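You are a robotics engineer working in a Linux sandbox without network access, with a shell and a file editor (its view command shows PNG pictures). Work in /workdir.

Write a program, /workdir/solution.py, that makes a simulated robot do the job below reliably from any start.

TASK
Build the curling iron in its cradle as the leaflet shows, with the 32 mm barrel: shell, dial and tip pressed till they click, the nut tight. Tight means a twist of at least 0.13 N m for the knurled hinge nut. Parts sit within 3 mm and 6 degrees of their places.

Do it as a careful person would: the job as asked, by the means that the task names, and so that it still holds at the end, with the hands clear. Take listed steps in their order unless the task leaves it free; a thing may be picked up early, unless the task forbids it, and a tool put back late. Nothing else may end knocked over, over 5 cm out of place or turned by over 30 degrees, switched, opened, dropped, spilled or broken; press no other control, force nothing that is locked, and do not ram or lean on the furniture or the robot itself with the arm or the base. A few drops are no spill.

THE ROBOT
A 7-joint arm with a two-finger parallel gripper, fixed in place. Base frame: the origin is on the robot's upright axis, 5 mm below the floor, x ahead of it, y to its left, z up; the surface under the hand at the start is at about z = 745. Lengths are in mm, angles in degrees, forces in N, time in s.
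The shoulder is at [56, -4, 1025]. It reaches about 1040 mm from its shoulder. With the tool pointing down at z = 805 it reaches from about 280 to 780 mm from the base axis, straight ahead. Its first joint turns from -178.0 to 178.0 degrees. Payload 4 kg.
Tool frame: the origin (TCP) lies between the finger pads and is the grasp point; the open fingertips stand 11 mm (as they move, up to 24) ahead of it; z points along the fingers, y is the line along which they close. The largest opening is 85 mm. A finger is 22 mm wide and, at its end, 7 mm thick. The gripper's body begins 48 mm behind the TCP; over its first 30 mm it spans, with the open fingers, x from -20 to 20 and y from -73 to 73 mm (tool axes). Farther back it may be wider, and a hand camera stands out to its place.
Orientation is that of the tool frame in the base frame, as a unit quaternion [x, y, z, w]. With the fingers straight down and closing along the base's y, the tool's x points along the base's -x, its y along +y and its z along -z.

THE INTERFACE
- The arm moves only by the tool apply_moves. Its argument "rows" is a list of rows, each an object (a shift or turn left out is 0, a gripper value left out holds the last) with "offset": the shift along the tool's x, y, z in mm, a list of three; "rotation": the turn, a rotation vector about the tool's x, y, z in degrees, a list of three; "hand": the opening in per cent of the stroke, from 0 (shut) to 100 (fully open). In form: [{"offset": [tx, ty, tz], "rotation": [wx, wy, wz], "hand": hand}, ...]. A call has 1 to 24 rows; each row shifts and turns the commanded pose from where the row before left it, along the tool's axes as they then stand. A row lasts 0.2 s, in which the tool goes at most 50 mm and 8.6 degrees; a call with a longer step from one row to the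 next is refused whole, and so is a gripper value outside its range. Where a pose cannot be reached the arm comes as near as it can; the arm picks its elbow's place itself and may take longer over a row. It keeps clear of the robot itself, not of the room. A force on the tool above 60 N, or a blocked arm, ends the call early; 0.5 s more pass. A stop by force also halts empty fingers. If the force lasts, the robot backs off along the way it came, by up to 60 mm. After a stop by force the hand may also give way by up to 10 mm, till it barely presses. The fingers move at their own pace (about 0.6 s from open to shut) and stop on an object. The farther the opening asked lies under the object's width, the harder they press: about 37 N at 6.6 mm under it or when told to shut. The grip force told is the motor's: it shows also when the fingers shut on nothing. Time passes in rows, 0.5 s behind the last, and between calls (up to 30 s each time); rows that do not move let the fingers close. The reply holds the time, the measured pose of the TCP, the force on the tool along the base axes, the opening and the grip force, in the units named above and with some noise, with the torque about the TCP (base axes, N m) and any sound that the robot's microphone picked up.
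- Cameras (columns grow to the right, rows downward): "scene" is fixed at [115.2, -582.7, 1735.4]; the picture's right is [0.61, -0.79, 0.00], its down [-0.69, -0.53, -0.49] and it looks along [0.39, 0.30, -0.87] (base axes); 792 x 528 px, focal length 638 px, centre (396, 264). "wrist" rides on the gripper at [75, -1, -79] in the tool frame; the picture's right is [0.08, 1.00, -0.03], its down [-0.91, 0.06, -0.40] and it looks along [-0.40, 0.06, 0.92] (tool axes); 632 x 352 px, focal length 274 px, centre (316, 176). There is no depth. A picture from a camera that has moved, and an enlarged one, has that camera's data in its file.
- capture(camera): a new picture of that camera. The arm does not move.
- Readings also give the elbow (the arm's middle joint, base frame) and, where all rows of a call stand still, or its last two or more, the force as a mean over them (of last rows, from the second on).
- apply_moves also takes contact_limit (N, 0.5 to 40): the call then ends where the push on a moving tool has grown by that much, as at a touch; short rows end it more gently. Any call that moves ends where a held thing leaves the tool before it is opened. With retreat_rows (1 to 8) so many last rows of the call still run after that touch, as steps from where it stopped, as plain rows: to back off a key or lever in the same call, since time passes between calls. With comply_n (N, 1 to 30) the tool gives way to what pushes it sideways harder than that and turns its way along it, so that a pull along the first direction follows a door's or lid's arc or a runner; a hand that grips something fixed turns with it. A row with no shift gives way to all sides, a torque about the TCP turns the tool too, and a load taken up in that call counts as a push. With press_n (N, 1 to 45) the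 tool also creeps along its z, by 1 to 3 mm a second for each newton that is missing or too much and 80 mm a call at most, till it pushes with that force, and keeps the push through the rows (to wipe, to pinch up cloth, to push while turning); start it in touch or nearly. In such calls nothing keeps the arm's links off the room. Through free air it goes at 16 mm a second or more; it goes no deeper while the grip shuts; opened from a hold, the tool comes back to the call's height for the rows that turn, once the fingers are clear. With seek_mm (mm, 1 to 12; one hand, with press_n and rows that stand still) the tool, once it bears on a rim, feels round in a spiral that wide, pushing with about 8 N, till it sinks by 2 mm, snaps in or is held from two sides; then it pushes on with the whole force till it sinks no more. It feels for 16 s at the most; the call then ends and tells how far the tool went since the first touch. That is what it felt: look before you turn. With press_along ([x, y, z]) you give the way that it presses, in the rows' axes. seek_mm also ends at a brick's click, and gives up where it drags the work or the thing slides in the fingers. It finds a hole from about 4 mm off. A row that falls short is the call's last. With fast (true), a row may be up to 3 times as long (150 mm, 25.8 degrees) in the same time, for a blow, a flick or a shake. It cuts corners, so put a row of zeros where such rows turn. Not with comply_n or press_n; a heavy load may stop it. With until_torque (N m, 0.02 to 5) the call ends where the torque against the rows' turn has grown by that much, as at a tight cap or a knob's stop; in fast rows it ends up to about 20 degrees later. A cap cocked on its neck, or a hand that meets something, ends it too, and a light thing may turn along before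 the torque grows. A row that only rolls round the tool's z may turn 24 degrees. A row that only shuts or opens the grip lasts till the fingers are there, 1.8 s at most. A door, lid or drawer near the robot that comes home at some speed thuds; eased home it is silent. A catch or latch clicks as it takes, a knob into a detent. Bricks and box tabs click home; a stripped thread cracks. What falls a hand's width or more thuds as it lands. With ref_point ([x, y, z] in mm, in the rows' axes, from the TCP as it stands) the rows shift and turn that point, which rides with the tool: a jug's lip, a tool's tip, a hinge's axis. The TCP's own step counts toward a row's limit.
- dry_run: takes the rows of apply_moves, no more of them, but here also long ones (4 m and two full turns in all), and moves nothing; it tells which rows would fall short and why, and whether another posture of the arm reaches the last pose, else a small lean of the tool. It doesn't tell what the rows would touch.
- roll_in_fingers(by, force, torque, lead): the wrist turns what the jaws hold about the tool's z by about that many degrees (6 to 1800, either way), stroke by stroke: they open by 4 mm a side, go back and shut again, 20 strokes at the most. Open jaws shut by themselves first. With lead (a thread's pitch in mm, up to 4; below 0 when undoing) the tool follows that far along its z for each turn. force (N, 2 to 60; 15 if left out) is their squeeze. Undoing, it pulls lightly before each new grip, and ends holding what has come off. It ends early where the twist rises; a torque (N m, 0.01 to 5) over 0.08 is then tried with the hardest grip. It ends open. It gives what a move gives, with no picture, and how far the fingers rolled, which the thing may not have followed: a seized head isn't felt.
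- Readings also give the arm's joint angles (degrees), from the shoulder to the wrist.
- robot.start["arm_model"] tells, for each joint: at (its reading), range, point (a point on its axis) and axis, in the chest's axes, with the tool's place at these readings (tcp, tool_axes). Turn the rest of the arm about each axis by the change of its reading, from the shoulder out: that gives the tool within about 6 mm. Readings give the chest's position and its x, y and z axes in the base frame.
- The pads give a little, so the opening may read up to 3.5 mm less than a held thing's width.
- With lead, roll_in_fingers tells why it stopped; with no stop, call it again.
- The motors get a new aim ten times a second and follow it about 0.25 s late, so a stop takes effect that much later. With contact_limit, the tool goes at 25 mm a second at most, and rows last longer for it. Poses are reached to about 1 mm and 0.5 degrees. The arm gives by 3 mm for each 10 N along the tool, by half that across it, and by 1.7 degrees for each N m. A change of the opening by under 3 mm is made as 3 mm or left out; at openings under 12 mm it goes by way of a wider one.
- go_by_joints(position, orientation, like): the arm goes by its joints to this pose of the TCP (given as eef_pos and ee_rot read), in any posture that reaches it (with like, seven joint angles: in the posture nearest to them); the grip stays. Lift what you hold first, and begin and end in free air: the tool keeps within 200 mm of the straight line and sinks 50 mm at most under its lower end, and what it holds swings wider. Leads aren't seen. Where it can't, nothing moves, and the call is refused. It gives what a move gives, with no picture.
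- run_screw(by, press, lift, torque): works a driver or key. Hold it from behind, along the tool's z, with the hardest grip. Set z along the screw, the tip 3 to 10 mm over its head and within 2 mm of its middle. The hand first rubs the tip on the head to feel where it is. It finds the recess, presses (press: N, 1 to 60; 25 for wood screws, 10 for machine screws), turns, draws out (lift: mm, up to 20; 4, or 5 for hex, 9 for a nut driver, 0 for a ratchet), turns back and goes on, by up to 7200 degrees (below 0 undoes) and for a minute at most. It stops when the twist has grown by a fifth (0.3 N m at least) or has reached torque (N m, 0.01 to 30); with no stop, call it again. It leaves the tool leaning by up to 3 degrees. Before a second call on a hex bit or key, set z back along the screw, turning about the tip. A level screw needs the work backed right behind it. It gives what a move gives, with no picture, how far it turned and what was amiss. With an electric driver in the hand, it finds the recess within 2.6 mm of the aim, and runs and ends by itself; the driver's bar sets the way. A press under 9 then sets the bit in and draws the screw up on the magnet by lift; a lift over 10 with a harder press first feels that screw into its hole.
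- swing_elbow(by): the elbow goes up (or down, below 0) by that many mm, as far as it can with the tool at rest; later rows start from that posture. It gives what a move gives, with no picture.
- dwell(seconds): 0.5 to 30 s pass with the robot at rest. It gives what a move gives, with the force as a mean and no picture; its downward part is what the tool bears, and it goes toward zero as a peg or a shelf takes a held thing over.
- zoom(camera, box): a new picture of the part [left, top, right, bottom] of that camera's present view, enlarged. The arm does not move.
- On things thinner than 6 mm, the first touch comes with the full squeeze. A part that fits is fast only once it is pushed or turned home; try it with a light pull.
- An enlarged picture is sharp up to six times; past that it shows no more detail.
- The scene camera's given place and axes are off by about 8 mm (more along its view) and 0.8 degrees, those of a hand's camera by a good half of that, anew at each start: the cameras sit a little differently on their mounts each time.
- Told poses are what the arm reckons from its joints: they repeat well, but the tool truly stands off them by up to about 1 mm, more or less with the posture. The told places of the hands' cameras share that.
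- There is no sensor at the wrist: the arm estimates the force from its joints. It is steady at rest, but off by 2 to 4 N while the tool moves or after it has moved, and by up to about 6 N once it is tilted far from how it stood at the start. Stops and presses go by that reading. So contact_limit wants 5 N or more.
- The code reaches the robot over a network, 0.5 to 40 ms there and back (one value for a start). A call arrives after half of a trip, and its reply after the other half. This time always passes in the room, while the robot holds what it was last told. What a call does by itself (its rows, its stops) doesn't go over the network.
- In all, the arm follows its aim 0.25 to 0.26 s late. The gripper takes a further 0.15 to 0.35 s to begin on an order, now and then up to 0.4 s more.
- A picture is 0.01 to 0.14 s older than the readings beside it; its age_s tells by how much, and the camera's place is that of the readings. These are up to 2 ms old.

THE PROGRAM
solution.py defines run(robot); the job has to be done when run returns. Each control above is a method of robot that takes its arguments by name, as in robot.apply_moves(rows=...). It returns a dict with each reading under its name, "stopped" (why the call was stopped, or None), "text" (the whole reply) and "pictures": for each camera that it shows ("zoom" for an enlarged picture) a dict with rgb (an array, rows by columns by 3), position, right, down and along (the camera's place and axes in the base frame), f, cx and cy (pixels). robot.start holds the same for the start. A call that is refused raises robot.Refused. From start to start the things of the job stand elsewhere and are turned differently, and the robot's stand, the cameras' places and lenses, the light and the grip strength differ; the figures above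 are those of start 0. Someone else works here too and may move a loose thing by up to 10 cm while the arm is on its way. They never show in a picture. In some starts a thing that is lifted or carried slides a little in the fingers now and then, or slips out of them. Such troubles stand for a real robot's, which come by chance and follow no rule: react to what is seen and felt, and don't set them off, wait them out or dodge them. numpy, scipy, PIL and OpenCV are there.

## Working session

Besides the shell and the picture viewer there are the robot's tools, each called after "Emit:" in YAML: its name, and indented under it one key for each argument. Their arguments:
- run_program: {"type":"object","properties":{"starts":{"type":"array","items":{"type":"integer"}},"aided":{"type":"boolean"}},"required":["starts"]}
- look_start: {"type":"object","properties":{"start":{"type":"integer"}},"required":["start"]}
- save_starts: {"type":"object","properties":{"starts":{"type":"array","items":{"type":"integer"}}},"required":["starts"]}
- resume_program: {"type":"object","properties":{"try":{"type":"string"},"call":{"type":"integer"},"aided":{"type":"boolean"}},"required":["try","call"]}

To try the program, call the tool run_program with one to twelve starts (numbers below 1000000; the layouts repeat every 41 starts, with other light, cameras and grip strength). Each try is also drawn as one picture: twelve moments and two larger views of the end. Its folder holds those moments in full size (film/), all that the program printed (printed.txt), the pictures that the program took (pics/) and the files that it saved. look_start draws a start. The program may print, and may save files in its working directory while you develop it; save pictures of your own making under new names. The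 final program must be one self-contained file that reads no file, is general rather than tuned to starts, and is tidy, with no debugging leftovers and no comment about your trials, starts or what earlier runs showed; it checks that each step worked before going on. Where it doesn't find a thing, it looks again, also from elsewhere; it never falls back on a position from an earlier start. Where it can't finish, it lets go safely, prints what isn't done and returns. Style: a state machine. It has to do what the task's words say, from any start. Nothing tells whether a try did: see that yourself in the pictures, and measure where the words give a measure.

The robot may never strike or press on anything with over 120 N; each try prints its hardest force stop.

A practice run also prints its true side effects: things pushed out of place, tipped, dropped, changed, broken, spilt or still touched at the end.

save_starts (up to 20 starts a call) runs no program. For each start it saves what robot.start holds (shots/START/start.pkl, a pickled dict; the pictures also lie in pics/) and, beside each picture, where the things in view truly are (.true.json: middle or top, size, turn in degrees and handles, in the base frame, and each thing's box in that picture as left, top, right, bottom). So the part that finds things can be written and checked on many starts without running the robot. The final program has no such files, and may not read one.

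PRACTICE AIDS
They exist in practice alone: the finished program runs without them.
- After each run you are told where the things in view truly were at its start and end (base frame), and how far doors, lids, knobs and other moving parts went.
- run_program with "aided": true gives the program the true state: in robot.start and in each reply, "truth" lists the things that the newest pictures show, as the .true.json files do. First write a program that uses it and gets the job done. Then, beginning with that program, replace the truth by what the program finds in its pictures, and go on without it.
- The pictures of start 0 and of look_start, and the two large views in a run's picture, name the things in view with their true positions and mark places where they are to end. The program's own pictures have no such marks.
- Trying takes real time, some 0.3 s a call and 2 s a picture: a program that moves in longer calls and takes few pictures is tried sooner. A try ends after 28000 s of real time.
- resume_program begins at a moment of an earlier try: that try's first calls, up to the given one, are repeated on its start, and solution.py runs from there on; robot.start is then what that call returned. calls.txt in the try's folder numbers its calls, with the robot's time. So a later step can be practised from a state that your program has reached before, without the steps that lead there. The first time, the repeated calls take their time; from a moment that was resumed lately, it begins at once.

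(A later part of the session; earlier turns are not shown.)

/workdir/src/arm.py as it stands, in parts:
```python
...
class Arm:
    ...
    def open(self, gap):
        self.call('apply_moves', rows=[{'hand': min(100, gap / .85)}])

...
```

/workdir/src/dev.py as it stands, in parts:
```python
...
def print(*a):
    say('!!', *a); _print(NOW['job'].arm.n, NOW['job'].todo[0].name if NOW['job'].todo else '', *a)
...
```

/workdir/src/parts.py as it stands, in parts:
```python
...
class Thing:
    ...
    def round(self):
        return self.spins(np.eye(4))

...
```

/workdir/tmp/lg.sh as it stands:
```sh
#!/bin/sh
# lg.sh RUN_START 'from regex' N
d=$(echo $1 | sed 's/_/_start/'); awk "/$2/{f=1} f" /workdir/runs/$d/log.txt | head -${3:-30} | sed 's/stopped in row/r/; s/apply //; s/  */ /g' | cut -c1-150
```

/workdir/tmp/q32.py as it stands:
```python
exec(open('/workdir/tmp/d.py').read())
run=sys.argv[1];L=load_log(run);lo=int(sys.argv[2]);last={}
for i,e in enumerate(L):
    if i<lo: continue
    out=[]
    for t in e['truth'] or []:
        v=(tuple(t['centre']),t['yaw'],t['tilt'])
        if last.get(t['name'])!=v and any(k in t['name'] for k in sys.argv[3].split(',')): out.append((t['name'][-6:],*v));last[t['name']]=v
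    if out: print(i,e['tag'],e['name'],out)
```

View /workdir/tmp/a.png

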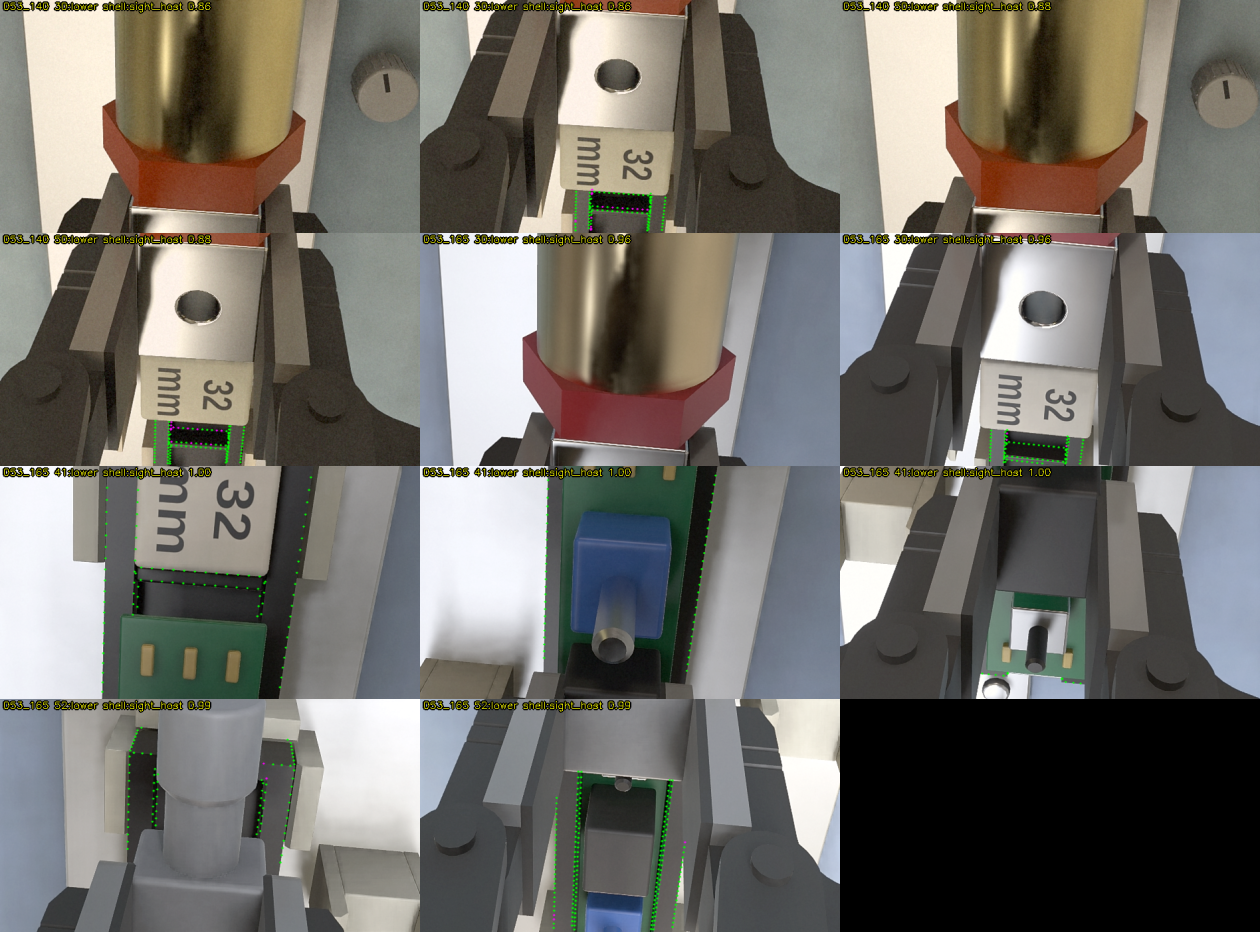

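```bash
cd /workdir && cat > tmp/q41.py <<'EOF'
import re,glob,sys,numpy as np
np.set_printoptions(precision=1,suppress=True,linewidth=200)
R={}
for f in sorted(sum([glob.glob('/workdir/runs/'+g+'/log.txt') for g in sys.argv[1:]],[])):
    t=open(f).read()
    for m in re.finditer(r'CARRY (.*?) \n(.*?)(?=\n\d+ t\d+ cpu\d+ (?:RECOVER|INSPECT))',t,re.S):
        name,b=m.groups()
        if 'INSERT' not in b: continue
        ins=re.split(r'\n\d+ t\d+',b.split('INSERT')[1])[0]
        errs=[list(map(float,e.split())) for e in re.findall(r'err \[(.*?)\]',ins)]
        h=re.findall(r'sight_host.*\[(.*?)\]',b);h=list(map(float,h[0].split())) if h else [0]*6
        s=re.findall(r'sight_built.*\[(.*?)\]',b);s=list(map(float,s[0].split())) if s else [np.nan]*6
        R.setdefault(name,[]).append([len(errs),*h[:2],*errs[-1][:2],s[0],s[1],s[4],s[5]])
for k,v in R.items():
    v=np.array(v);print(k,'tries',''.join(str(min(9,int(x))) for x in v[:,0]))
    print('    host',v[:,1:3].mean(0),v[:,1:3].std(0),'err',v[:,3:5].mean(0),v[:,3:5].std(0),'corr',[round(float(np.corrcoef(v[:,1+i],v[:,3+i])[0,1]),1) for i in (0,1)] if v[:,1].any() else '','built x,y,pitch,yaw',np.nanmean(v[:,5:],0),np.nanstd(v[:,5:],0))
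EOF
python3 tmp/q41.py '04[45]*' '05[023]*'; tmp/lg.sh 053_138 'TAKE clamp.*True' 24 | cut -c1-100; python3 tmp/q32.py 053_138 100 clamp | head -8
```

```text
lower shell tries 1114111111111111111111121211111111128211
    host [0. 0.] [0. 0.] err [0.2 0.2] [0.4 0.2] corr  built x,y,pitch,yaw [0.3 0.3 0.  0. ] [0.4 0.3 0.2 0.1]
32 mm barrel tries 32492342334229223322242322579932299822232
    host [-0.4 -0. ] [0.7 0.1] err [0.4 0.3] [0.6 0.4] corr [-0.1, -0.1] built x,y,pitch,yaw [0.2 0.4 0.1 0. ] [0.7 0.4 0.1 0.2]
board tries 2111343111111111111111111191111111211111
    host [-0.  -0.1] [0.6 0.3] err [0.  0.2] [0.4 0.3] corr [0.2, 0.1] built x,y,pitch,yaw [ 0.3  0.3  0.1 -0. ] [0.5 0.4 0.1 0.2]
swivel tries 1111111111111111221111911111111121115111
    host [-0.1  0. ] [0.3 0.3] err [0.1 0.1] [0.3 0.4] corr [0.1, -0.3] built x,y,pitch,yaw [ 0.   0.3  5.  -0.1] [0.5 0.4 4.3 0.3]
button tries 1111111111111111111111111111111111111111
    host [0.2 0. ] [0.2 0.2] err [0.1 0.3] [0.3 0.3] corr [0.2, 0.1] built x,y,pitch,yaw [-0.3  0.4 -0.3  0. ] [0.6 0.6 1.  0. ]
upper shell tries 22222222292222222222822299322222229222222
    host [0. 0.] [0. 0.] err [0.1 0. ] [0.4 0.4] corr  built x,y,pitch,yaw [ 0.3 -0.3  0.2 -0. ] [0.3 0.3 0.3 0.2]
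dial tries 11111111111111111111111111111111111111
    host [0.2 0.2] [0.6 0.8] err [0.1 0.4] [0.3 0.3] corr [-0.0, 0.1] built x,y,pitch,yaw [ 0.1  0.6  0.1 -0. ] [0.6 0.5 0.4 0. ]
clamp tries 1111111111111111111111111111111111111111
    host [0.7 0.2] [0.4 0.4] err [ 0.  -0.1] [0.3 0.4] corr [-0.1, 0.0] built x,y,pitch,yaw [ 0.2  0.7 -0.5 -0.4] [0.4 0.8 0.4 0.3]
nut tries 111112111111111111111111111111111111
    host [-0.1 -0.1] [0.3 0.3] err [ 0.2 -0.1] [0.3 0.3] corr [-0.0, -0.3] built x,y,pitch,yaw [ 0.3  0.2  0.7 -0. ] [0.6 0.4 1.3 0. ]
tip tries 1111111111111191111111111111111111
    host [ 0.6 -0.1] [0.8 0.4] err [ 1. -0.] [0.3 0.4] corr [-0.1, 0.2] built x,y,pitch,yaw [ 1.2 -0.   0.3 -0.1] [0.6 0.6 0.8 0.8]
627 t698 cpu54 TAKE clamp polar [ 433. -23. 766. -106. -0. 0.] final True opening 19 width 5.4
 630 F [1.09, 2.0, 1.6] gap 5.7 
 #113 sight_held clamp 3 0.92 [ 0.24 0.04 -0.53 -0.55 0.09 -0.11]
 #114 sight_held clamp 3 0.90 [-0.15 0.78 -0.52 -2.3 -0.69 -0.06]
635 t704 cpu54 CARRY clamp 
 #115 sight_held clamp 3 0.92 [ 0.08 -0.02 1.36 0.81 -0.68 -0.16]
 #116 sight_held clamp 3 0.89 [ 0.17 -0.32 1.91 2.22 -0.37 -0.12]
 #117 sight_cradle cradle 1 0.88 [ 0.15 0.06 0.27 0. -0. 0. ]
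 #118 sight_host peg clamp 1 1.00 [ 0.51 0.94 -0. -0. 0. -0. ]
645 t717 cpu55 INSERT clamp 
 651 6 err [-0.74 -0.46 10.97] rot [0.1 0. 0.3] F [0.9, 1.5, 0.7] gap 5.7 
651 t726 cpu55 LAY clamp 
 #119 sight_held clamp 3 0.89 [-0.04 0.01 0.23 0.3 -0. -0.04]
 #120 sight_held clamp 3 0.91 [ 0.06 -0.02 0.63 0.8 0.36 -0.05]
 656 6 err [-0.04 0.64 1.27] rot [ 0. -0.1 0.3] F [1.3, 1.5, 2.6] gap 5.7 r 11 
656 t730 cpu55 RELEASE clamp 
660 t734 cpu55 CHECK clamp 
 #121 sight_cradle cradle 1 0.92 [ 0.05 -0.15 0.21 -0. -0. -0.02]
 #122 sight_built clamp 6 0.88 [ 0.45 2.29 1.59 6.95 -1.67 -1.2 ]
 #123 sight_built clamp 6 0.88 [ 0.48 2.28 1.56 6.97 -1.69 -1.2 ]
!! check: the clamp does not sit as it should
673 t743 cpu56 RECOVER clamp 
673 t743 cpu56 APPROACH clamp 
 #124 sight clamp 3 0.89 [-0.14 0.09 0.01 0.01 0.03 0.2 ]
100 sight dial [(' clamp', (412.0, -185.0, 753.0), 51.0, 0)]
113 sight_held clamp [(' clamp', (413.0, -185.0, 779.0), 51.0, 0)]
115 sight_held clamp [(' clamp', (527.0, -297.0, 834.0), -125.0, 3)]
119 sight_held clamp [(' clamp', (527.0, -296.0, 794.0), -125.0, 3)]
121 sight_cradle cradle [(' clamp', (528.0, -297.0, 783.0), -126.0, 8)]
126 sight_held clamp [(' clamp', (528.0, -297.0, 808.0), -126.0, 8)]
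128 sight_held clamp [(' clamp', (528.0, -298.0, 836.0), -125.0, 0)]
132 sight_held clamp [(' clamp', (526.0, -297.0, 794.0), -125.0, 0)]
```

```bash
cd /workdir && ls && wc -l src/*.py && cat build.sh && cat src/parts.py
```

```text
build.sh
data
old
pics
runs
shots
solution.py
src
src_bak1
src_bak2
src_bak3
src_bak4
src_bak5
start0
tmp
  197 src/arm.py
   92 src/dev.py
  147 src/find.py
   96 src/head.py
  576 src/job.py
  144 src/models.py
  146 src/parts.py
  188 src/plan.py
  324 src/vision.py
 1910 total
#!/bin/sh
cd /workdir/src && cat head.py vision.py models.py find.py parts.py arm.py plan.py job.py "$@" > ../solution.py

# A grip: where the fingertips go in the part's frame, the width there, and the headings that the camera may have.
Grip = namedtuple('Grip', 'point width yaws')
ALONG, ANY = (0, 180), tuple(sorted(range(0, 360, 15), key=lambda yaw: abs((yaw + 90) % 180 - 90)))


@dataclass(eq=False)
class Thing:
    name: str
    shape: Shape
    colours: list = ()      # (colour, point) that it shows from above
    sure: float = .74       # the share of its edges that a close picture meets at least
    axis: tuple = (0, 0, 0)     # about which it is round
    flips: tuple = (0,)     # turns at which it looks much the same from afar
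    faces: tuple = ()       # (roll, pitch) of the other ways in which it may lie
    margin: float = 0       # room to keep from it beyond the usual

    def spins(self, T):
        """Whether it looks the same from all sides at this pose."""
        return abs(T[2, :3] @ self.axis) > .9

    @property
    def round(self):
        return self.spins(np.eye(4))

    def middle(self, T):
        """The level frame under the middle of the thing at this pose."""
        hull = self.shape.hull
        return flat(*apply(T, (hull.min(0) + hull.max(0)) / 2)[:2], apply(T, hull)[:, 2].min(), heading(T[:, 0]))

    def resting(self, R, up):
        """Its pose on the ground at the origin, tipped from the orientation R till this direction of it points up."""
        T = pose(R=rot(tipping(R @ up, Z)) @ R)
        return pose(-self.middle(T)[:3, 3]) @ T

    def variants(self, T):
        """This pose, and the other ways in which the thing may lie at that place."""
        upright = T if tilt(T) < 20 else self.middle(T) @ self.resting(np.eye(3), Z)
        poses = [T] + [upright @ flat(yaw=yaw) for yaw in self.flips if yaw or upright is not T]
        small = norm(self.shape.hull).max() < 50
        for roll, pitch in self.faces:
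            R = rot(pitch * Y) @ rot(roll * X)
            face = self.resting(R, R[2])
            step = 360 if self.spins(face) else 30 if small else 180
            poses += [self.middle(T) @ flat(0, y, 0, yaw) @ face
                      for yaw in range(0, 360, step) for y in ((0,) if small else (-6, 6))]
        return poses


@dataclass(eq=False)
class Part(Thing):
    host: Thing = None      # what it goes onto
    seat: tuple = ()        # its place in the host's frame
    peg: Shape = None       # the piece of the host to aim by, where the rest is hidden
    play: tuple = (.8, .8, 0, 0, 0, .3)     # how far the host may have shifted and turned
    way: tuple = (0, 0, -1)     # the direction in which it goes to its seat
    entry: float = 12       # this far short of the seat it is still clear of everything
    rest: float = 0         # this far short of the seat the fastening takes over
    fastening: str = 'release'
    forces: tuple = (12, 20, 30, 40)    # the pushes that are tried till it clicks
    top: tuple = ()         # where the shut fingers may press it down
    slack: float = 0        # by how much to turn it where it doesn't go in
    sag: tuple = (0, 0)     # how far it may roll and pitch in the fingers
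    grips: tuple = ()       # grips with which it can be put in
    handles: tuple = ()     # further grips, only to bring it to a better place
    waist: tuple = ()       # the middle and the thickness at which a long part is taken when it lies on its side
    swings: tuple = ((40, 75), (35, 75), (50, 80), (30, 80), (55, 75), (20, 75))    # (lean, turn) to set it upright


def spots(colour, a, b, n):
    return [(colour, p) for p in np.linspace(a, b, n)]


def cross(colour, radius, z):
    return spots(colour, (-radius, 0, z), (radius, 0, z), 2) + spots(colour, (0, -radius, z), (0, radius, z), 2)


def barrel_looks(radius, collar):
    return barrel_shape(radius), (spots(BRASS, (-135, -8, 1.7 * radius), (-30, 8, 1.7 * radius), 5)
                                  + spots(collar, (-18.5, -7, 2 * radius), (-18.5, 7, 2 * radius), 5))


SHIFT = (1, 1, 0, 0, 0, 0)
CRADLE = Thing('cradle', cradle_shape(), spots(GREY, (-160, -25, 8), (190, -25, 8), 6))
LEAFLET = Thing('leaflet', leaflet_shape(), margin=10, colours=(
    spots(BLACK, (120, -68, 50), (180, -68, 50), 4) + spots(BLACK, (-30, -66, 55), (15, -72, 43), 4)))
COLUMN = Thing('robot', Shape().lathe((0, 0, 0), Z, [(0, 75), (400, 75)]), margin=10)
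THIN_BARREL, THICK_BARREL = SPARES = [
    Part(f'{size} mm barrel', *barrel_looks(size / 2, collar),
         handles=[Grip((-60, 0, 5), size, ALONG), Grip((3, 0, 14), 21.8, ALONG), Grip((-110, 0, 5), size, ALONG)])
    for size, collar in ((25, BLUE), (38, GREEN))]

LOWER = Part('lower shell', lower_shell_shape(), spots(BLACK, (-95, 0, 8), (80, 0, 8), 8),
             flips=ALONG, faces=((90, 0), (-90, 0), (180, 10)),
             host=CRADLE, seat=(84.5, 0, 16.8), play=(), entry=17, top=(0, 0, 8.35), slack=.2, sag=(0, .5),
             grips=[Grip((x, 0, 3), 36, ALONG) for x in (-8, -25, 10, -42)],
             handles=[Grip((-102.35, 0, 20), 6, ANY), Grip((35, 0, 3), 36, ALONG)],
             waist=((-8, 0, 8.5), 17), swings=[(0, 45)])
BARREL = Part('32 mm barrel', *barrel_looks(16, RED), faces=[(roll, 0) for roll in (60, -60, 115, -115, 180)],
              host=LOWER, seat=(-102.35, 0, .4), entry=48, top=(-30, 0, 32.5), slack=.9, sag=(0, .5),
              grips=[Grip((3, 0, 14), 21.8, (180,))], handles=[Grip((-60, 0, 5), 32, ALONG)],
              waist=((-60, 0, 16.5), 32), swings=[(20, 42)])
BOARD = Part('board', board_shape(),
             spots(GREEN, (-42, 0, 2), (42, 0, 2), 2) + spots(BLUE, (-30, -5, 16), (-30, 5, 16), 2) + [(BLACK, (2, 0, 18))],
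             faces=((100, 0), (-100, 0)),
             host=LOWER, seat=(-.5, 0, 8.35), entry=13, top=(1.6, 0, 18.8), slack=.4, sag=(0, .5),
             grips=[Grip((1.6, 0, 10.5), 17.4, ALONG)], handles=[Grip((-29.6, 0, 21), 6, ANY)],
             waist=((1.6, 0, 9.4), 18.8), swings=[(0, 45)])
SWIVEL = Part('swivel', swivel_shape(), spots(GREY, (-5, 0, 17), (35, 0, 17), 4),
              flips=(0, 90, 180, 270), faces=((90, 6), (0, -90)),
              host=LOWER, seat=(69.5, 0, 8.35), entry=13, top=(-6, 0, 17.6), slack=.9,
              grips=[Grip((0, 0, 10.2), 23.1, ALONG)],
              handles=[Grip((0, 0, 3), 23.1, (0, 180, 25, -25, 155, 205)), Grip((15.3, 0, 3), 51.3, (90, 270))])
BUTTON = Part('button', button_shape(), spots(RED, (0, 0, 6), (0, 0, 18), 2), axis=(0, 0, 1), faces=((101.5, 0), (180, 0)),
              host=BOARD, seat=(30.5, 0, 12.1), entry=11, rest=7, fastening='twist', top=(0, 0, 19),
              grips=[Grip((0, 0, 8), 11.8, ANY)])
UPPER = Part('upper shell', upper_shell_shape(), spots(BLACK, (-75, 9, 16), (75, 9, 16), 8),
             flips=ALONG, faces=((90, 0), (-90, 0), (180, 0)),
             host=LOWER, seat=(0, 0, 17.4), play=(), entry=31, rest=1.6, fastening='press', top=(2, 0, 17), slack=.2,
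             grips=[Grip((x, 0, 2.5), 35.6, ALONG) for x in (0, -15, 15, -30)],
             handles=[Grip((0, 0, 2.5), 35.6, (15, -15, 165, 195, 30, -30, 150, 210))],
             waist=((0, 0, 8.5), 17), swings=[(0, 45)])
DIAL = Part('dial', dial_shape(), cross(GREY, 7, 12), axis=(0, 0, 1), faces=((90, 0), (180, 0)),
            host=BOARD, seat=(-29.6, 0, 26.3), peg=dial_shaft(Shape(.7)), play=SHIFT,
            entry=13, rest=3, fastening='press', top=(0, 0, 14),
            grips=[Grip((0, 0, 2.5), 21.5, ANY)])
CLAMP = Part('clamp', clamp_shape(),
             spots(BLACK, (90, -44, 14), (175, -44, 14), 6) + spots(BRASS, (-130, 14, 14), (-30, 14, 14), 3), sure=.7,
             host=LOWER, seat=(-102.35, 0, 13), peg=stud(Shape(.7)), play=SHIFT,
             entry=34, rest=14, fastening='lay', sag=(.5, .5),
             grips=[Grip((62, -44, 2), 5.4, (180,))],
             handles=[Grip((62, -44, 2), 5.4, (0,)), Grip((100, -44, 2), 17, ALONG)])
NUT = Part('nut', nut_shape(), cross(BRASS, 7, 12), axis=(0, 0, 1), faces=((90, 0), (180, 0)),
           host=LOWER, seat=(-102.35, 0, 38.6), peg=stud(Shape(.7)), play=SHIFT,
           entry=14, rest=7, fastening='screw',
           grips=[Grip((0, 0, 4.5), 21.5, ANY)])
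TIP = Part('tip', tip_shape(), cross(BLACK, 8, 20), sure=.72,
           axis=(1, 0, 0), flips=tuple(range(0, 360, 45)), faces=((0, 90), (0, -90)),
           host=BARREL, seat=(-156.2, 0, .75), play=(.8, .5, 0, 0, 0, 2.5), way=(1, 0, 0),
           entry=14, rest=3, fastening='press', forces=(10, 15, 20, 25),
           grips=[Grip((0, 0, 6), 31.5, (0,))],
           handles=[Grip((0, 0, 6), 31.5, (180,)), Grip((0, 0, 6), 25.8, (90, 270))])

STEPS = [LOWER, BARREL, BOARD, SWIVEL, BUTTON, UPPER, DIAL, CLAMP, NUT, TIP]
PLAINEST_FIRST = [BARREL, THICK_BARREL, THIN_BARREL, BOARD, CLAMP, LOWER, UPPER, BUTTON, NUT, TIP, DIAL, SWIVEL]
```

```bash
cd /workdir && cat src/job.py
```

```text
# ---------------------------------------------------------------- the job

NUT_TORQUE = .26    # N m; twice what counts as tight, since the arm only estimates it
PATIENCE = 7        # setbacks with one part before the job is given up


class Job:
    """A state machine: each state is a method that returns the next state, or raises Trouble."""

    def __init__(self, robot):
        self.arm = Arm(robot)
        self.bench = Bench(self.arm.kinematics)
        self.todo = list(STEPS)
        self.overview = []      # the newest shots of the whole table
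        self.side = 1           # which way round the camera looked for them
        self.grasp = None       # how the part is, or is to be, taken
        self.held = None        # the pose of the held part in the tool frame
        self.goal = None        # the tool's pose at which the part is gripped, or is in its seat
        self.last_seen = self.arm.pose      # where to begin looking for a part that is gone
        self.failed = []        # grasps that went wrong
        self.missed = []        # poses at which the part wasn't, on a closer look
        self.setbacks = 0
        self.faults = set()     # parts that were put in, but are not as they should be

    @property
    def part(self):
        return self.todo[0]

    def next_part(self):
        self.todo.pop(0)
        self.setbacks, self.missed = 0, []

    def forget_part(self):
        self.last_seen = self.bench.at.pop(self.part)
        self.missed.append(self.last_seen)

    def run(self):
        state = self.find_cradle
        while state:
            try:
                state = state()
            except (Trouble, self.arm.robot.Refused) as trouble:
                print(f'{state.__name__}: {trouble}')
                self.setbacks += 1
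                state = None if state == self.finish else self.recover if self.setbacks < PATIENCE + 3 else self.finish
        undone = ', '.join(part.name for part in STEPS if part in (*self.faults, *self.todo))
        print(f'Not done: {undone}.' if undone else 'The curling iron is built.')

    # ------------------------------------------------------------ moving and looking

    def load(self):
        """What rides with the tool, as (shape, pose in the tool frame)."""
        hand = [(hand_shape(round(self.arm.gap)), np.eye(4))]
        return hand if self.held is None else hand + [(self.part.shape, self.held)]

    def travel(self, T):
        """Go to a pose over all that is in the way; gently, if something is held."""
        arm = self.arm
        for path in self.bench.route(arm.aim, T, self.load()):
            if self.held is not None:
                path = [S for A, B in zip([arm.aim, *path], path) for S in straight(A, B, 22, 8)]
            if norm(change(arm.aim, path[-1])) > 1:
                arm.follow(path)
        arm.raise_elbow()

    def behind(self, shots, thing):
        """These shots, with all that may hide the thing in them."""
        hand, *held = [(shape, self.arm.pose @ T) for shape, T in self.load()]
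        for shot in shots:
            shot.hiders = [hand] + (held if thing in self.bench.at else []) + self.bench.others(thing, COLUMN)
        return shots

    def close_ups(self, thing, T, margin=6, piece=None):
        return self.behind(self.arm.shots(apply(T, (piece or thing.shape).cloud), margin), thing)

    def overlook(self, radius, azimuth):
        """A picture from high above, with the camera looking sideways."""
        self.travel(self.arm.kinematics.from_polar((radius, azimuth, self.bench.table + 380, 90 * self.side, 0, 0)))
        return self.arm.shot()

    def survey(self):
        """Pictures of the whole table, from the other side each time."""
        self.side = -self.side
        self.arm.shut()
        self.overview = [self.overlook(560, azimuth + 8 * self.side) for azimuth in range(65, -101, -15)]

    def chart(self, shots, corner=(-180, -1020), size=(1224, 1728)):
        for shot in shots:
            shot.cam = shot.told @ self.arm.camera_fix
            shot.hiders[1:] = [(LEAFLET.shape, self.bench.at[LEAFLET])] if LEAFLET in self.bench.at else []
        return Chart(shots, self.bench.table, self.bench.outline, corner, size)

    def locate(self, thing, chart):
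        """Look at the likeliest places of a thing in enlarged pictures, and note the best. Tells whether it is sure."""
        best, taken = Fit(None, thing.sure - .22, 0, None), self.bench.others(thing)
        for T in chart.candidates(thing, taken)[:3]:
            cloud = apply(T, thing.shape.cloud)
            views = [s for s in chart.shots if s.shows(cloud).any()]
            if views and best.share < thing.sure:
                view = max(views, key=lambda s: s.shows(cloud, 10).mean() / norm(s.cam[:3, 3] - cloud.mean(0)) ** .5)
                self.travel(view.hiders[0][1])
                fit = match(self.close_ups(thing, T, 35 if len(thing.flips) > 1 else 15), thing, thing.variants(T))
                doubt = .15 * sum([tilt(fit.pose) > 20, self.bench.inland([fit.pose[:3, 3]]) < 0,
                                   *(norm((fit.pose - K)[:3, 3]) < 6 for K in self.missed)])
                if fit.share - doubt > best.share and not covered(thing, fit.pose, taken):
                    best = fit._replace(share=fit.share - doubt)
        if best.pose is not None:
            self.bench.at[thing] = best.pose
        return best.share > thing.sure

    def sight(self, poses):
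        """Measure the part where it was last seen. Tells whether it lies there, in one of these poses."""
        part = self.part
        shots = self.close_ups(part, poses[0])
        fit = match(shots, part, poses)
        if fit.share > part.sure:
            self.bench.at[part] = by_pointer(shots[0], fit.pose) if part is DIAL and tilt(fit.pose) < 20 else fit.pose
        return fit.share > part.sure

    def sight_cradle(self):
        """Measure the cradle from this posture of the arm, and with it all that is built so far."""
        at = self.bench.at
        fit = refine(self.behind([self.arm.shot()], CRADLE), CRADLE.shape, at[CRADLE], (.7, .7, .5, 0, 0, .1))
        shift = fit.pose @ inv(at[CRADLE])
        for thing in [CRADLE, *(part for part in STEPS if part not in self.todo)]:
            at[thing] = shift @ at[thing]

    def sight_host(self):
        """Measure what the held part goes onto."""
        part, T = self.part, self.bench.at[self.part.host]
        shape = part.peg or part.host.shape
        shots = self.close_ups(part.host, T, piece=part.peg)
        fit = refine(shots, shape, search(shots, shape, T, part.play), part.play)
        if fit.share > .7:
            self.bench.at[part.host] = fit.pose

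    def sight_held(self):
        """Measure the part in the fingers. Tells how far it has slid there, as six numbers in the tool frame."""
        part = self.part
        shots, tool = self.close_ups(part, self.arm.pose @ self.held), self.arm.pose
        for shot in shots:
            shot.cam = shots[-1].cam
        T, pads, (roll, pitch), spin = tool @ self.held, tool @ flat(z=18), part.sag, .2 * (not part.round)
        fit = refine(shots, part.shape, T, (1, .3, 0, roll, pitch, spin), pads)
        T = search(shots, part.shape, T, (6, 0, 6, 24 * roll, 6, 0), pads)
        loose = refine(shots, part.shape, T, (3, .3, 3, 6 * roll, 3, spin), pads, widths=(2, 1.2, .6, .3))
        slid = np.zeros(6)
        if loose.share > fit.share + .08:
            fit, slid = loose, change(tool @ self.held, loose.pose, pads)
        if fit.share < .5:
            raise Trouble(f'the {part.name} does not lie in the fingers as it should')
        self.held = inv(tool) @ (by_pointer(shots[0], fit.pose) if part is DIAL else fit.pose)
        return slid

    def sight_built(self, part):
        """Measure a part that is put in, from two sides. Tells whether it is in its place, and whether it lies flush."""
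        at = self.bench.at
        outward = np.sign(at[CRADLE][:3, 1] @ (at[CRADLE][:3, 3] - self.arm.kinematics.column))
        middle = apply(inv(at[CRADLE]) @ self.seat(part), part.shape.cloud)[:, 0].mean()
        shots = []
        for x, y in ((-50, -62), (50, -12)):
            self.travel(at[CRADLE] @ down((middle + x, y * outward, 130), 90 * outward))
            if not shots:
                self.sight_cradle()
            shots += self.close_ups(part, self.seat(part))
        seat, turn = self.seat(part), 250 / norm(part.shape.hull).max()
        starts = [seat, search(shots, part.shape, seat, (3, 3, 6, 0, turn, 0))]
        fit = max((refine(shots, part.shape, T, (3, 3, 3, 1, 3, 2 * (not part.round))) for T in starts),
                  key=lambda fit: fit.share)
        off, d = apply(fit.pose, part.shape.hull) - apply(seat, part.shape.hull), change(seat, fit.pose)
        placed = fit.share > part.sure - .1 and norm(off.mean(0)) < 3.3 and norm(d[3:]) < 6
        flush = placed and off[:, 2].max() < 2 and abs(d[4]) < 3
        at[part] = moved(seat, seat, d * (1, 1, 0, 0, 0, 1)) if placed else fit.pose
        return placed, flush

    def press_down(self, part, force):
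        """Press on a part that is put in, with the shut fingers."""
        arm = self.arm
        arm.shut()
        above = raised(self.seat(part) @ down(part.top, 180), fingertips(0) + 14)
        self.travel(above)
        arm.line(raised(above, -18), step=1.6, contact_limit=6)
        if force > 6:
            arm.push(-Z, force)
        arm.line(raised(above, 30), step=9)

    def prop_boot(self):
        """Wedge the shut fingers under the swivel's boot, lift it, and let it down level."""
        arm = self.arm
        for yaw in (0, -15, 15, -30, 30):
            end = self.seat(SWIVEL) @ flat(41, yaw=yaw)
            under = end @ down((-3, 0, -5), 180, 40) @ flat(-11, 0, -fingertips(0))
            beside, above = (moved(under, end, (x, 0, z, 0, 0, 0)) for x, z in ((7, 0), (32, 28)))
            if self.bench.reaches(under, above, raised(above, 60)) and self.bench.room(hand_shape(0), beside, SWIVEL) > 0:
                self.travel(above)
                if arm.line(beside, step=6, contact_limit=8):
                    arm.line(under, step=1.5, contact_limit=6)
                    for T, step in ((raised(arm.aim, 5), 1), (arm.aim, .3), (beside, .3)):
                        arm.line(T, step=step)
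                arm.line(above, step=6)
                return

    def make_sit(self, part):
        """Look at a part that is put in, and press it down where it stands proud. Tells whether it is in its place."""
        placed, flush = self.sight_built(part)
        for force in (6, 6) if part is SWIVEL else (15, 35):
            if part.top and not flush and norm(change(self.seat(part), self.bench.at[part])[:2]) < 3:
                self.press_down(part, force)
                placed, flush = self.sight_built(part)
        return placed

    def seat(self, part):
        return self.bench.at[part.host] @ pose(part.seat)

    def goal_for(self, held):
        """The tool's pose with the part in its seat; one that is the same all round goes in with the camera toward the tip."""
        seat = self.seat(self.part)
        if self.part in (BUTTON, NUT):
            seat = seat @ flat(yaw=180 - heading(inv(held)[:, 0]))
        return seat @ inv(held)

    def drawback(self, grasp):
        """What speaks against a grasp: that it went wrong before, or that the arm can't put the part in with it."""
        cost = 30 * sum(grasp is other for other in self.failed)
        if grasp.final:
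            goal = self.goal_for(inv(grasp.tool))
            above = raised(goal, 70)
            cost += 60 * (self.bench.room(hand_shape(grasp.opening), above) < 14 or not self.bench.reaches(goal, above))
        return cost

    @property
    def way(self):
        return self.bench.at[self.part.host][:3, :3] @ self.part.way

    def short_of_goal(self, distance):
        return pose(-distance * self.way) @ self.goal

    @property
    def missing(self):
        """How far the held part still is from its seat."""
        return (self.goal - self.arm.pose)[:3, 3] @ self.way

    @property
    def astray(self):
        """How far the tool is to the side of its way to the goal."""
        return (self.arm.pose - self.short_of_goal(self.missing))[:3, 3]

    @property
    def clicked(self):
        return 'snap' in self.arm.heard

    # ------------------------------------------------------------ states

    def find_cradle(self):
        arm, bench, k = self.arm, self.bench, self.arm.kinematics
        arm.line(raised(arm.aim, bench.table + 350 - arm.aim[2, 3]))
        arm.jump(k.from_polar((470, -20, bench.table + 350, -30, 0, 0)))
        self.survey()
        bench.at.pop(LEAFLET, None)
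        chart = self.chart(self.overview, (100, -900), (900, 1260))
        for thing in (CRADLE, LEAFLET):
            found = chart.candidates(thing, bench.others(thing))
            if not found:
                raise Trouble(f'the {thing.name} is not in sight')
            bench.at[thing] = found[0]
        T = search(self.overview, CRADLE.shape, bench.at[CRADLE], (8, 8, 12, 0, 0, 1.5))
        bench.at[CRADLE] = refine(self.overview, CRADLE.shape, T, (9, 9, 9, 0, 0, 2), widths=(3, 2, 1)).pose
        return self.calibrate_camera

    def calibrate_camera(self):
        arm, bench = self.arm, self.bench
        middle = apply(bench.at[CRADLE], (30, -25, 130))
        azimuth = heading(middle - arm.kinematics.column)
        arm.open(85)
        shots = []
        for spin, pitch in ((-145, 0), (-90, 22), (-90, -22), (-30, 0), (30, 0), (90, 22), (90, -22), (145, 0)):
            self.travel(down(middle, azimuth + spin, pitch))
            shots.append(arm.shot())
        T, fix, share = calibrate(shots, CRADLE.shape, bench.at[CRADLE], arm.camera_fix)
        if share < .6:
            raise Trouble('the cradle is not where it seemed to be')
        arm.camera_fix, bench.table, bench.at[CRADLE] = fix, T[2, 3], T
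        arm.shut()
        return self.take_stock

    def take_stock(self):
        bench = self.bench
        T = bench.at.pop(LEAFLET)
        found = self.chart(self.overview, T[:2, 3] - 300, (600, 600)).candidates(LEAFLET, count=2)
        bench.at[LEAFLET] = found[0] if found else T
        bench.outline = table_outline(self.overview, bench.at[CRADLE])
        for again in (False, True):
            missing = [thing for thing in PLAINEST_FIRST if thing not in bench.at]
            if missing:
                if again:
                    self.survey()
                chart = self.chart(self.overview)
                for thing in missing:
                    self.locate(thing, chart)
        self.todo[-1:-1] = [spare for spare in SPARES if spare in bench.at and bench.off_lane(spare, bench.at[spare]) < 2]
        return self.approach

    def look_for_part(self):
        """Look round the place where the part was last, then over the whole table."""
        last = self.last_seen
        radius, azimuth, *_ = self.arm.kinematics.polar(down(last[:3, 3], 0))
        self.arm.shut()
        shots = [self.overlook(np.clip(radius, 350, 560), azimuth + turn * self.side) for turn in (-10, 5, 20)]
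        if not self.locate(self.part, self.chart(shots, last[:2, 3] - 300, (600, 600))):
            self.survey()
            self.locate(self.part, self.chart(self.overview))
        if self.part not in self.bench.at:
            raise Trouble(f'the {self.part.name} is not in sight')
        return self.approach

    def approach(self):
        arm, bench, part = self.arm, self.bench, self.part
        if part not in bench.at:
            return self.look_for_part
        self.grasp = bench.grasp(part, bench.at[part], drawback=self.drawback)
        if not self.grasp:
            self.forget_part()
            raise Trouble(f'the {part.name} cannot be reached')
        arm.open(self.grasp.opening)
        self.goal = bench.at[part] @ self.grasp.tool
        self.travel(backed(self.goal, 90))
        for near in (False, True):
            before = bench.at[part]
            if near:
                arm.line(backed(self.goal, 35), contact_limit=12)
            there = self.sight([before] if near else part.variants(before))
            if not there or norm(change(before, bench.at[part])[3:]) > 12:
                arm.line(backed(self.goal, 90))
                if there and self.setbacks < PATIENCE:
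                    self.setbacks += .25
                    return self.approach
                self.forget_part()
                raise Trouble(f'the {part.name} is no longer where it was')
            self.goal = bench.at[part] @ self.grasp.tool
        return self.take

    def take(self):
        arm, part, grasp = self.arm, self.part, self.grasp
        arm.settle(backed(self.goal, 30), self.goal[:3, 2])
        free = arm.line(self.goal, contact_limit=10) or norm((self.goal - arm.pose)[:3, 3]) < 2
        if free:
            arm.shut()
        under, over = (3, 2) if grasp.final else (grasp.width / 2, 15)
        if not free or not -under < arm.gap - grasp.width < over:
            self.failed.append(grasp)
            arm.open(grasp.opening)
            arm.line(backed(self.goal, 60))
            raise Trouble(f'the fingers did not get hold of the {part.name}')
        T = self.bench.at.pop(part)
        off = change(arm.pose, self.goal)
        self.held = pose(off[:3] * (1, 0, 1)) @ inv(self.goal) @ T
        if part in SPARES:
            return self.shift_aside
        arm.line(raised(arm.aim, 25), step=13)
        return self.carry if grasp.final and self.sits_well(self.sight_held()) else self.set_down

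    def sits_well(self, slid):
        """Whether a part that slid so far in the fingers can still be put in."""
        return not slid.any() or self.part is not NUT and norm(slid[:3]) < 4 and norm(slid[3:]) < 6

    def shift_aside(self):
        """Slide a spare barrel out of the tip's lane, by no more than it takes."""
        arm, bench, spare = self.arm, self.bench, self.part
        tool, load = arm.aim, [(spare.shape, self.held), (hand_shape(self.grasp.opening), np.eye(4))]
        for distance, direction in product(range(6, 40, 3), range(0, 360, 15)):
            T = pose(distance * rot(direction * Z)[:, 0]) @ arm.aim
            if (bench.off_lane(spare, T @ self.held) > 6 and bench.reaches(T)
                    and all(bench.room(shape, T @ K) > 3 for shape, K in load)):
                tool = T
                break
        bench.at[spare], self.held = tool @ self.held, None
        self.next_part()
        try:
            arm.line(raised(tool, 1), step=4, contact_limit=20)
        finally:
            arm.open(self.grasp.opening)
            arm.line(backed(arm.aim, 70), step=20)
        return self.approach

    def set_down(self):
        """Put the part on a free place of the table, to take it afresh."""
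        arm, bench, part = self.arm, self.bench, self.part
        T = bench.free_place(part, self.held, arm.aim, self.grasp)
        tool = T @ inv(self.held)
        self.travel(raised(tool, 20))
        arm.line(raised(tool, -3), step=3, contact_limit=7)
        arm.open(self.grasp.opening)
        self.last_seen, self.held = T, None
        if tilt(T) < 1:
            bench.at[part] = T
        arm.line(backed(arm.aim, 60), step=12)
        self.setbacks += .5
        return self.inspect if self.setbacks < PATIENCE else self.finish

    def carry(self):
        self.goal = self.goal_for(self.held)
        self.travel(raised(self.short_of_goal(self.part.entry), 30 if self.part is TIP else 18))
        if not self.sits_well(self.sight_held()):
            raise Trouble(f'the {self.part.name} slid in the fingers')
        self.sight_cradle()
        if self.part.play:
            self.sight_host()
        self.goal = self.goal_for(self.held)
        return self.insert

    def insert(self):
        """Ease the part in; where it bears on a rim, lift it and try again a little to the side and turned."""
        arm, part = self.arm, self.part
        grid = np.array(list(product(np.arange(-2.4, 2.5, .2), repeat=2))) @ across(self.way)
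        chance, turns, clear = np.exp(-norm(grid) / .6), cycle((0, 1, -1, 0, 2, -2)), part.entry
        arm.heard = ''
        for attempt in range(1, 25):
            spot, turn = grid[chance.argmax()], next(turns) * part.slack * (clear < 20)
            start = moved(self.short_of_goal(clear), self.seat(part), (0, 0, 0, 0, 0, turn))
            arm.settle(pose(spot) @ start, self.way)
            arm.line(pose((clear + 4 - part.rest) * self.way) @ arm.aim, step=1.2, contact_limit=6)
            if part.rest + .8 < self.missing < 5:
                arm.push(self.way, 11)
            if self.missing < part.rest + 1.6:
                return getattr(self, part.fastening)
            if self.missing < clear - 7:
                chance = np.exp(-norm(grid - spot) / .6)
            for tried, weight in ((self.astray, .85), (spot, .5)):
                chance *= 1 - weight * np.exp(-(norm(grid - tried) / .5) ** 4)
            clear = self.missing + 2.5
            arm.line(pose(-2.5 * self.way) @ arm.aim)
            if attempt % 4 == 2 and self.sight_held().any():
                self.goal, chance = self.goal_for(self.held), np.exp(-norm(grid) / .6)
                clear = self.missing + 1
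        arm.line(pose((self.missing - part.entry - 3) * self.way) @ arm.aim, step=3)
        raise Trouble(f'the {part.name} does not go in')

    def twist(self):
        """Work the button down its tight pin, turning it to and fro."""
        arm, pin = self.arm, self.goal @ self.held
        for _ in range(14):
            start, before, advance = arm.aim, self.missing, 1.5 * self.way - .5 * self.astray
            turns = enumerate((8, 16, 8, 0, -8, -16, -8, 0), 1)
            path = [pose(advance * i / 8) @ moved(start, pin, (0, 0, 0, 0, 0, turn)) for i, turn in turns]
            if not arm.follow(path, contact_limit=40) or self.missing < -.8 or before - .15 < self.missing < .3:
                break
        return self.release

    def press(self):
        for force in self.part.forces:
            if not self.clicked:
                self.arm.push(self.way, force)
        if self.part is not TIP:
            return self.release
        if not self.clicked:
            self.arm.line(self.short_of_goal(TIP.entry + 3), step=3)
            raise Trouble('the tip does not click')
        return self.straighten

    def straighten(self):
        """Swing the barrel, which the nut drags along a little, back into line by its tip."""
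        at = self.bench.at
        aside = (inv(at[CRADLE]) @ self.arm.pose @ self.held)[1, 3]
        swing = moved(np.eye(4), at[BARREL], (0, 0, 0, 0, 0, np.degrees(aside / -TIP.seat[0])))
        self.arm.line(swing @ self.arm.pose, step=1)
        self.goal, at[BARREL] = swing @ self.goal, swing @ at[BARREL]
        return self.release

    def lay(self):
        """Lower the clamp. It rolls in the fingers unfelt if its ring has caught on the stud, so look first."""
        self.sight_held()
        ring = apply(self.goal @ self.held, (0, 0, 0)) - self.seat(CLAMP)[:3, 3]
        if ring[2] > 2.8:
            self.arm.line(raised(self.arm.aim, 25), step=5)
            raise Trouble('the ring of the clamp missed the stud')
        self.arm.line(pose((self.missing + 2) * self.way) @ self.arm.aim, step=1.2, contact_limit=6)
        return self.release

    def screw(self):
        """Turn the nut till fresh grips with the full twist move it no farther; the pads may creep a little."""
        arm, stalls = self.arm, 0
        for _ in range(9):
            reply = arm.call('roll_in_fingers', by=1800, force=20, torque=NUT_TORQUE, lead=1)
            arm.aim = arm.pose
            if 'torque asked for' in (reply['stopped'] or ''):
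                stalls += (reply['fingers rolled'] < 10) + (reply['fingers rolled'] < 45)
            if stalls >= 2:
                break
        else:
            self.faults.add(NUT)
        return self.release

    def let_go(self):
        arm = self.arm
        arm.line(arm.pose, step=3)
        arm.open(self.grasp.width + 8)
        self.bench.at[self.part], self.held = self.goal @ self.held, None
        arm.line(raised(arm.aim, 25), step=9)
        arm.line(raised(arm.aim, 35))

    def release(self):
        self.let_go()
        return self.check

    def check(self):
        """See that the part sits, or has clicked; if not, press it down from above.

        A loose part that won't sit is taken afresh. One that may be fast is left, as the whole iron would come along.
        """
        part = self.part
        self.arm.shut()
        if part.fastening == 'press':
            for force in (30, 40):
                if not self.clicked:
                    self.press_down(part, force)
            done, fast = self.clicked, self.sight_built(part)[1]
        else:
            done, fast = self.make_sit(part), part is NUT and NUT not in self.faults
        if not done and not fast:
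            self.faults.discard(part)
            raise Trouble(f'the {part.name} does not sit as it should')
        if not done:
            self.faults.add(part)
        self.next_part()
        return self.inspect

    def inspect(self):
        """Before the shell is closed, and at the end, see that earlier parts have not shifted."""
        if not self.todo:
            self.faults |= {part for part in (UPPER, BARREL, CLAMP, TIP) if not self.sight_built(part)[0]}
            return self.level_swivel
        if self.part is UPPER:
            self.faults = {part for part in (BOARD, SWIVEL) if not self.make_sit(part)}
        return self.approach

    def level_swivel(self):
        """The swivel tips toward its heavy boot as the iron is worked on, so it is set level last of all."""
        placed, flush = self.sight_built(SWIVEL)
        for _ in range(3):
            if not flush:
                self.prop_boot()
                placed, flush = self.sight_built(SWIVEL)
        if not placed:
            self.faults.add(SWIVEL)
        return self.finish

    def recover(self):
        """After trouble: put down what is held, and look afresh."""
        arm = self.arm
        if self.held is not None:
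            arm.rest()
            if arm.gap > self.grasp.width / 2:
                return self.set_down
            self.held, self.last_seen = None, arm.pose @ self.held
        if self.todo and self.part in SPARES and self.setbacks > 2:
            self.next_part()
        if self.setbacks >= PATIENCE or not self.todo:
            return self.finish
        if self.bench.outline is None:
            return self.find_cradle
        return self.approach

    def finish(self):
        """Draw back from the work. What is still held is first lowered till it rests."""
        arm = self.arm
        if self.held is not None:
            arm.line(raised(arm.aim, self.bench.table - arm.aim[2, 3]), step=4, contact_limit=7)
            self.goal = arm.pose
            self.let_go()
        radius, azimuth, _, spin, _, _ = arm.kinematics.polar(arm.aim)
        self.travel(arm.kinematics.from_polar((420, azimuth, self.bench.table + 300, np.clip(spin, -120, 120), 0, 0)))


def run(robot):
    Job(robot).run()
```

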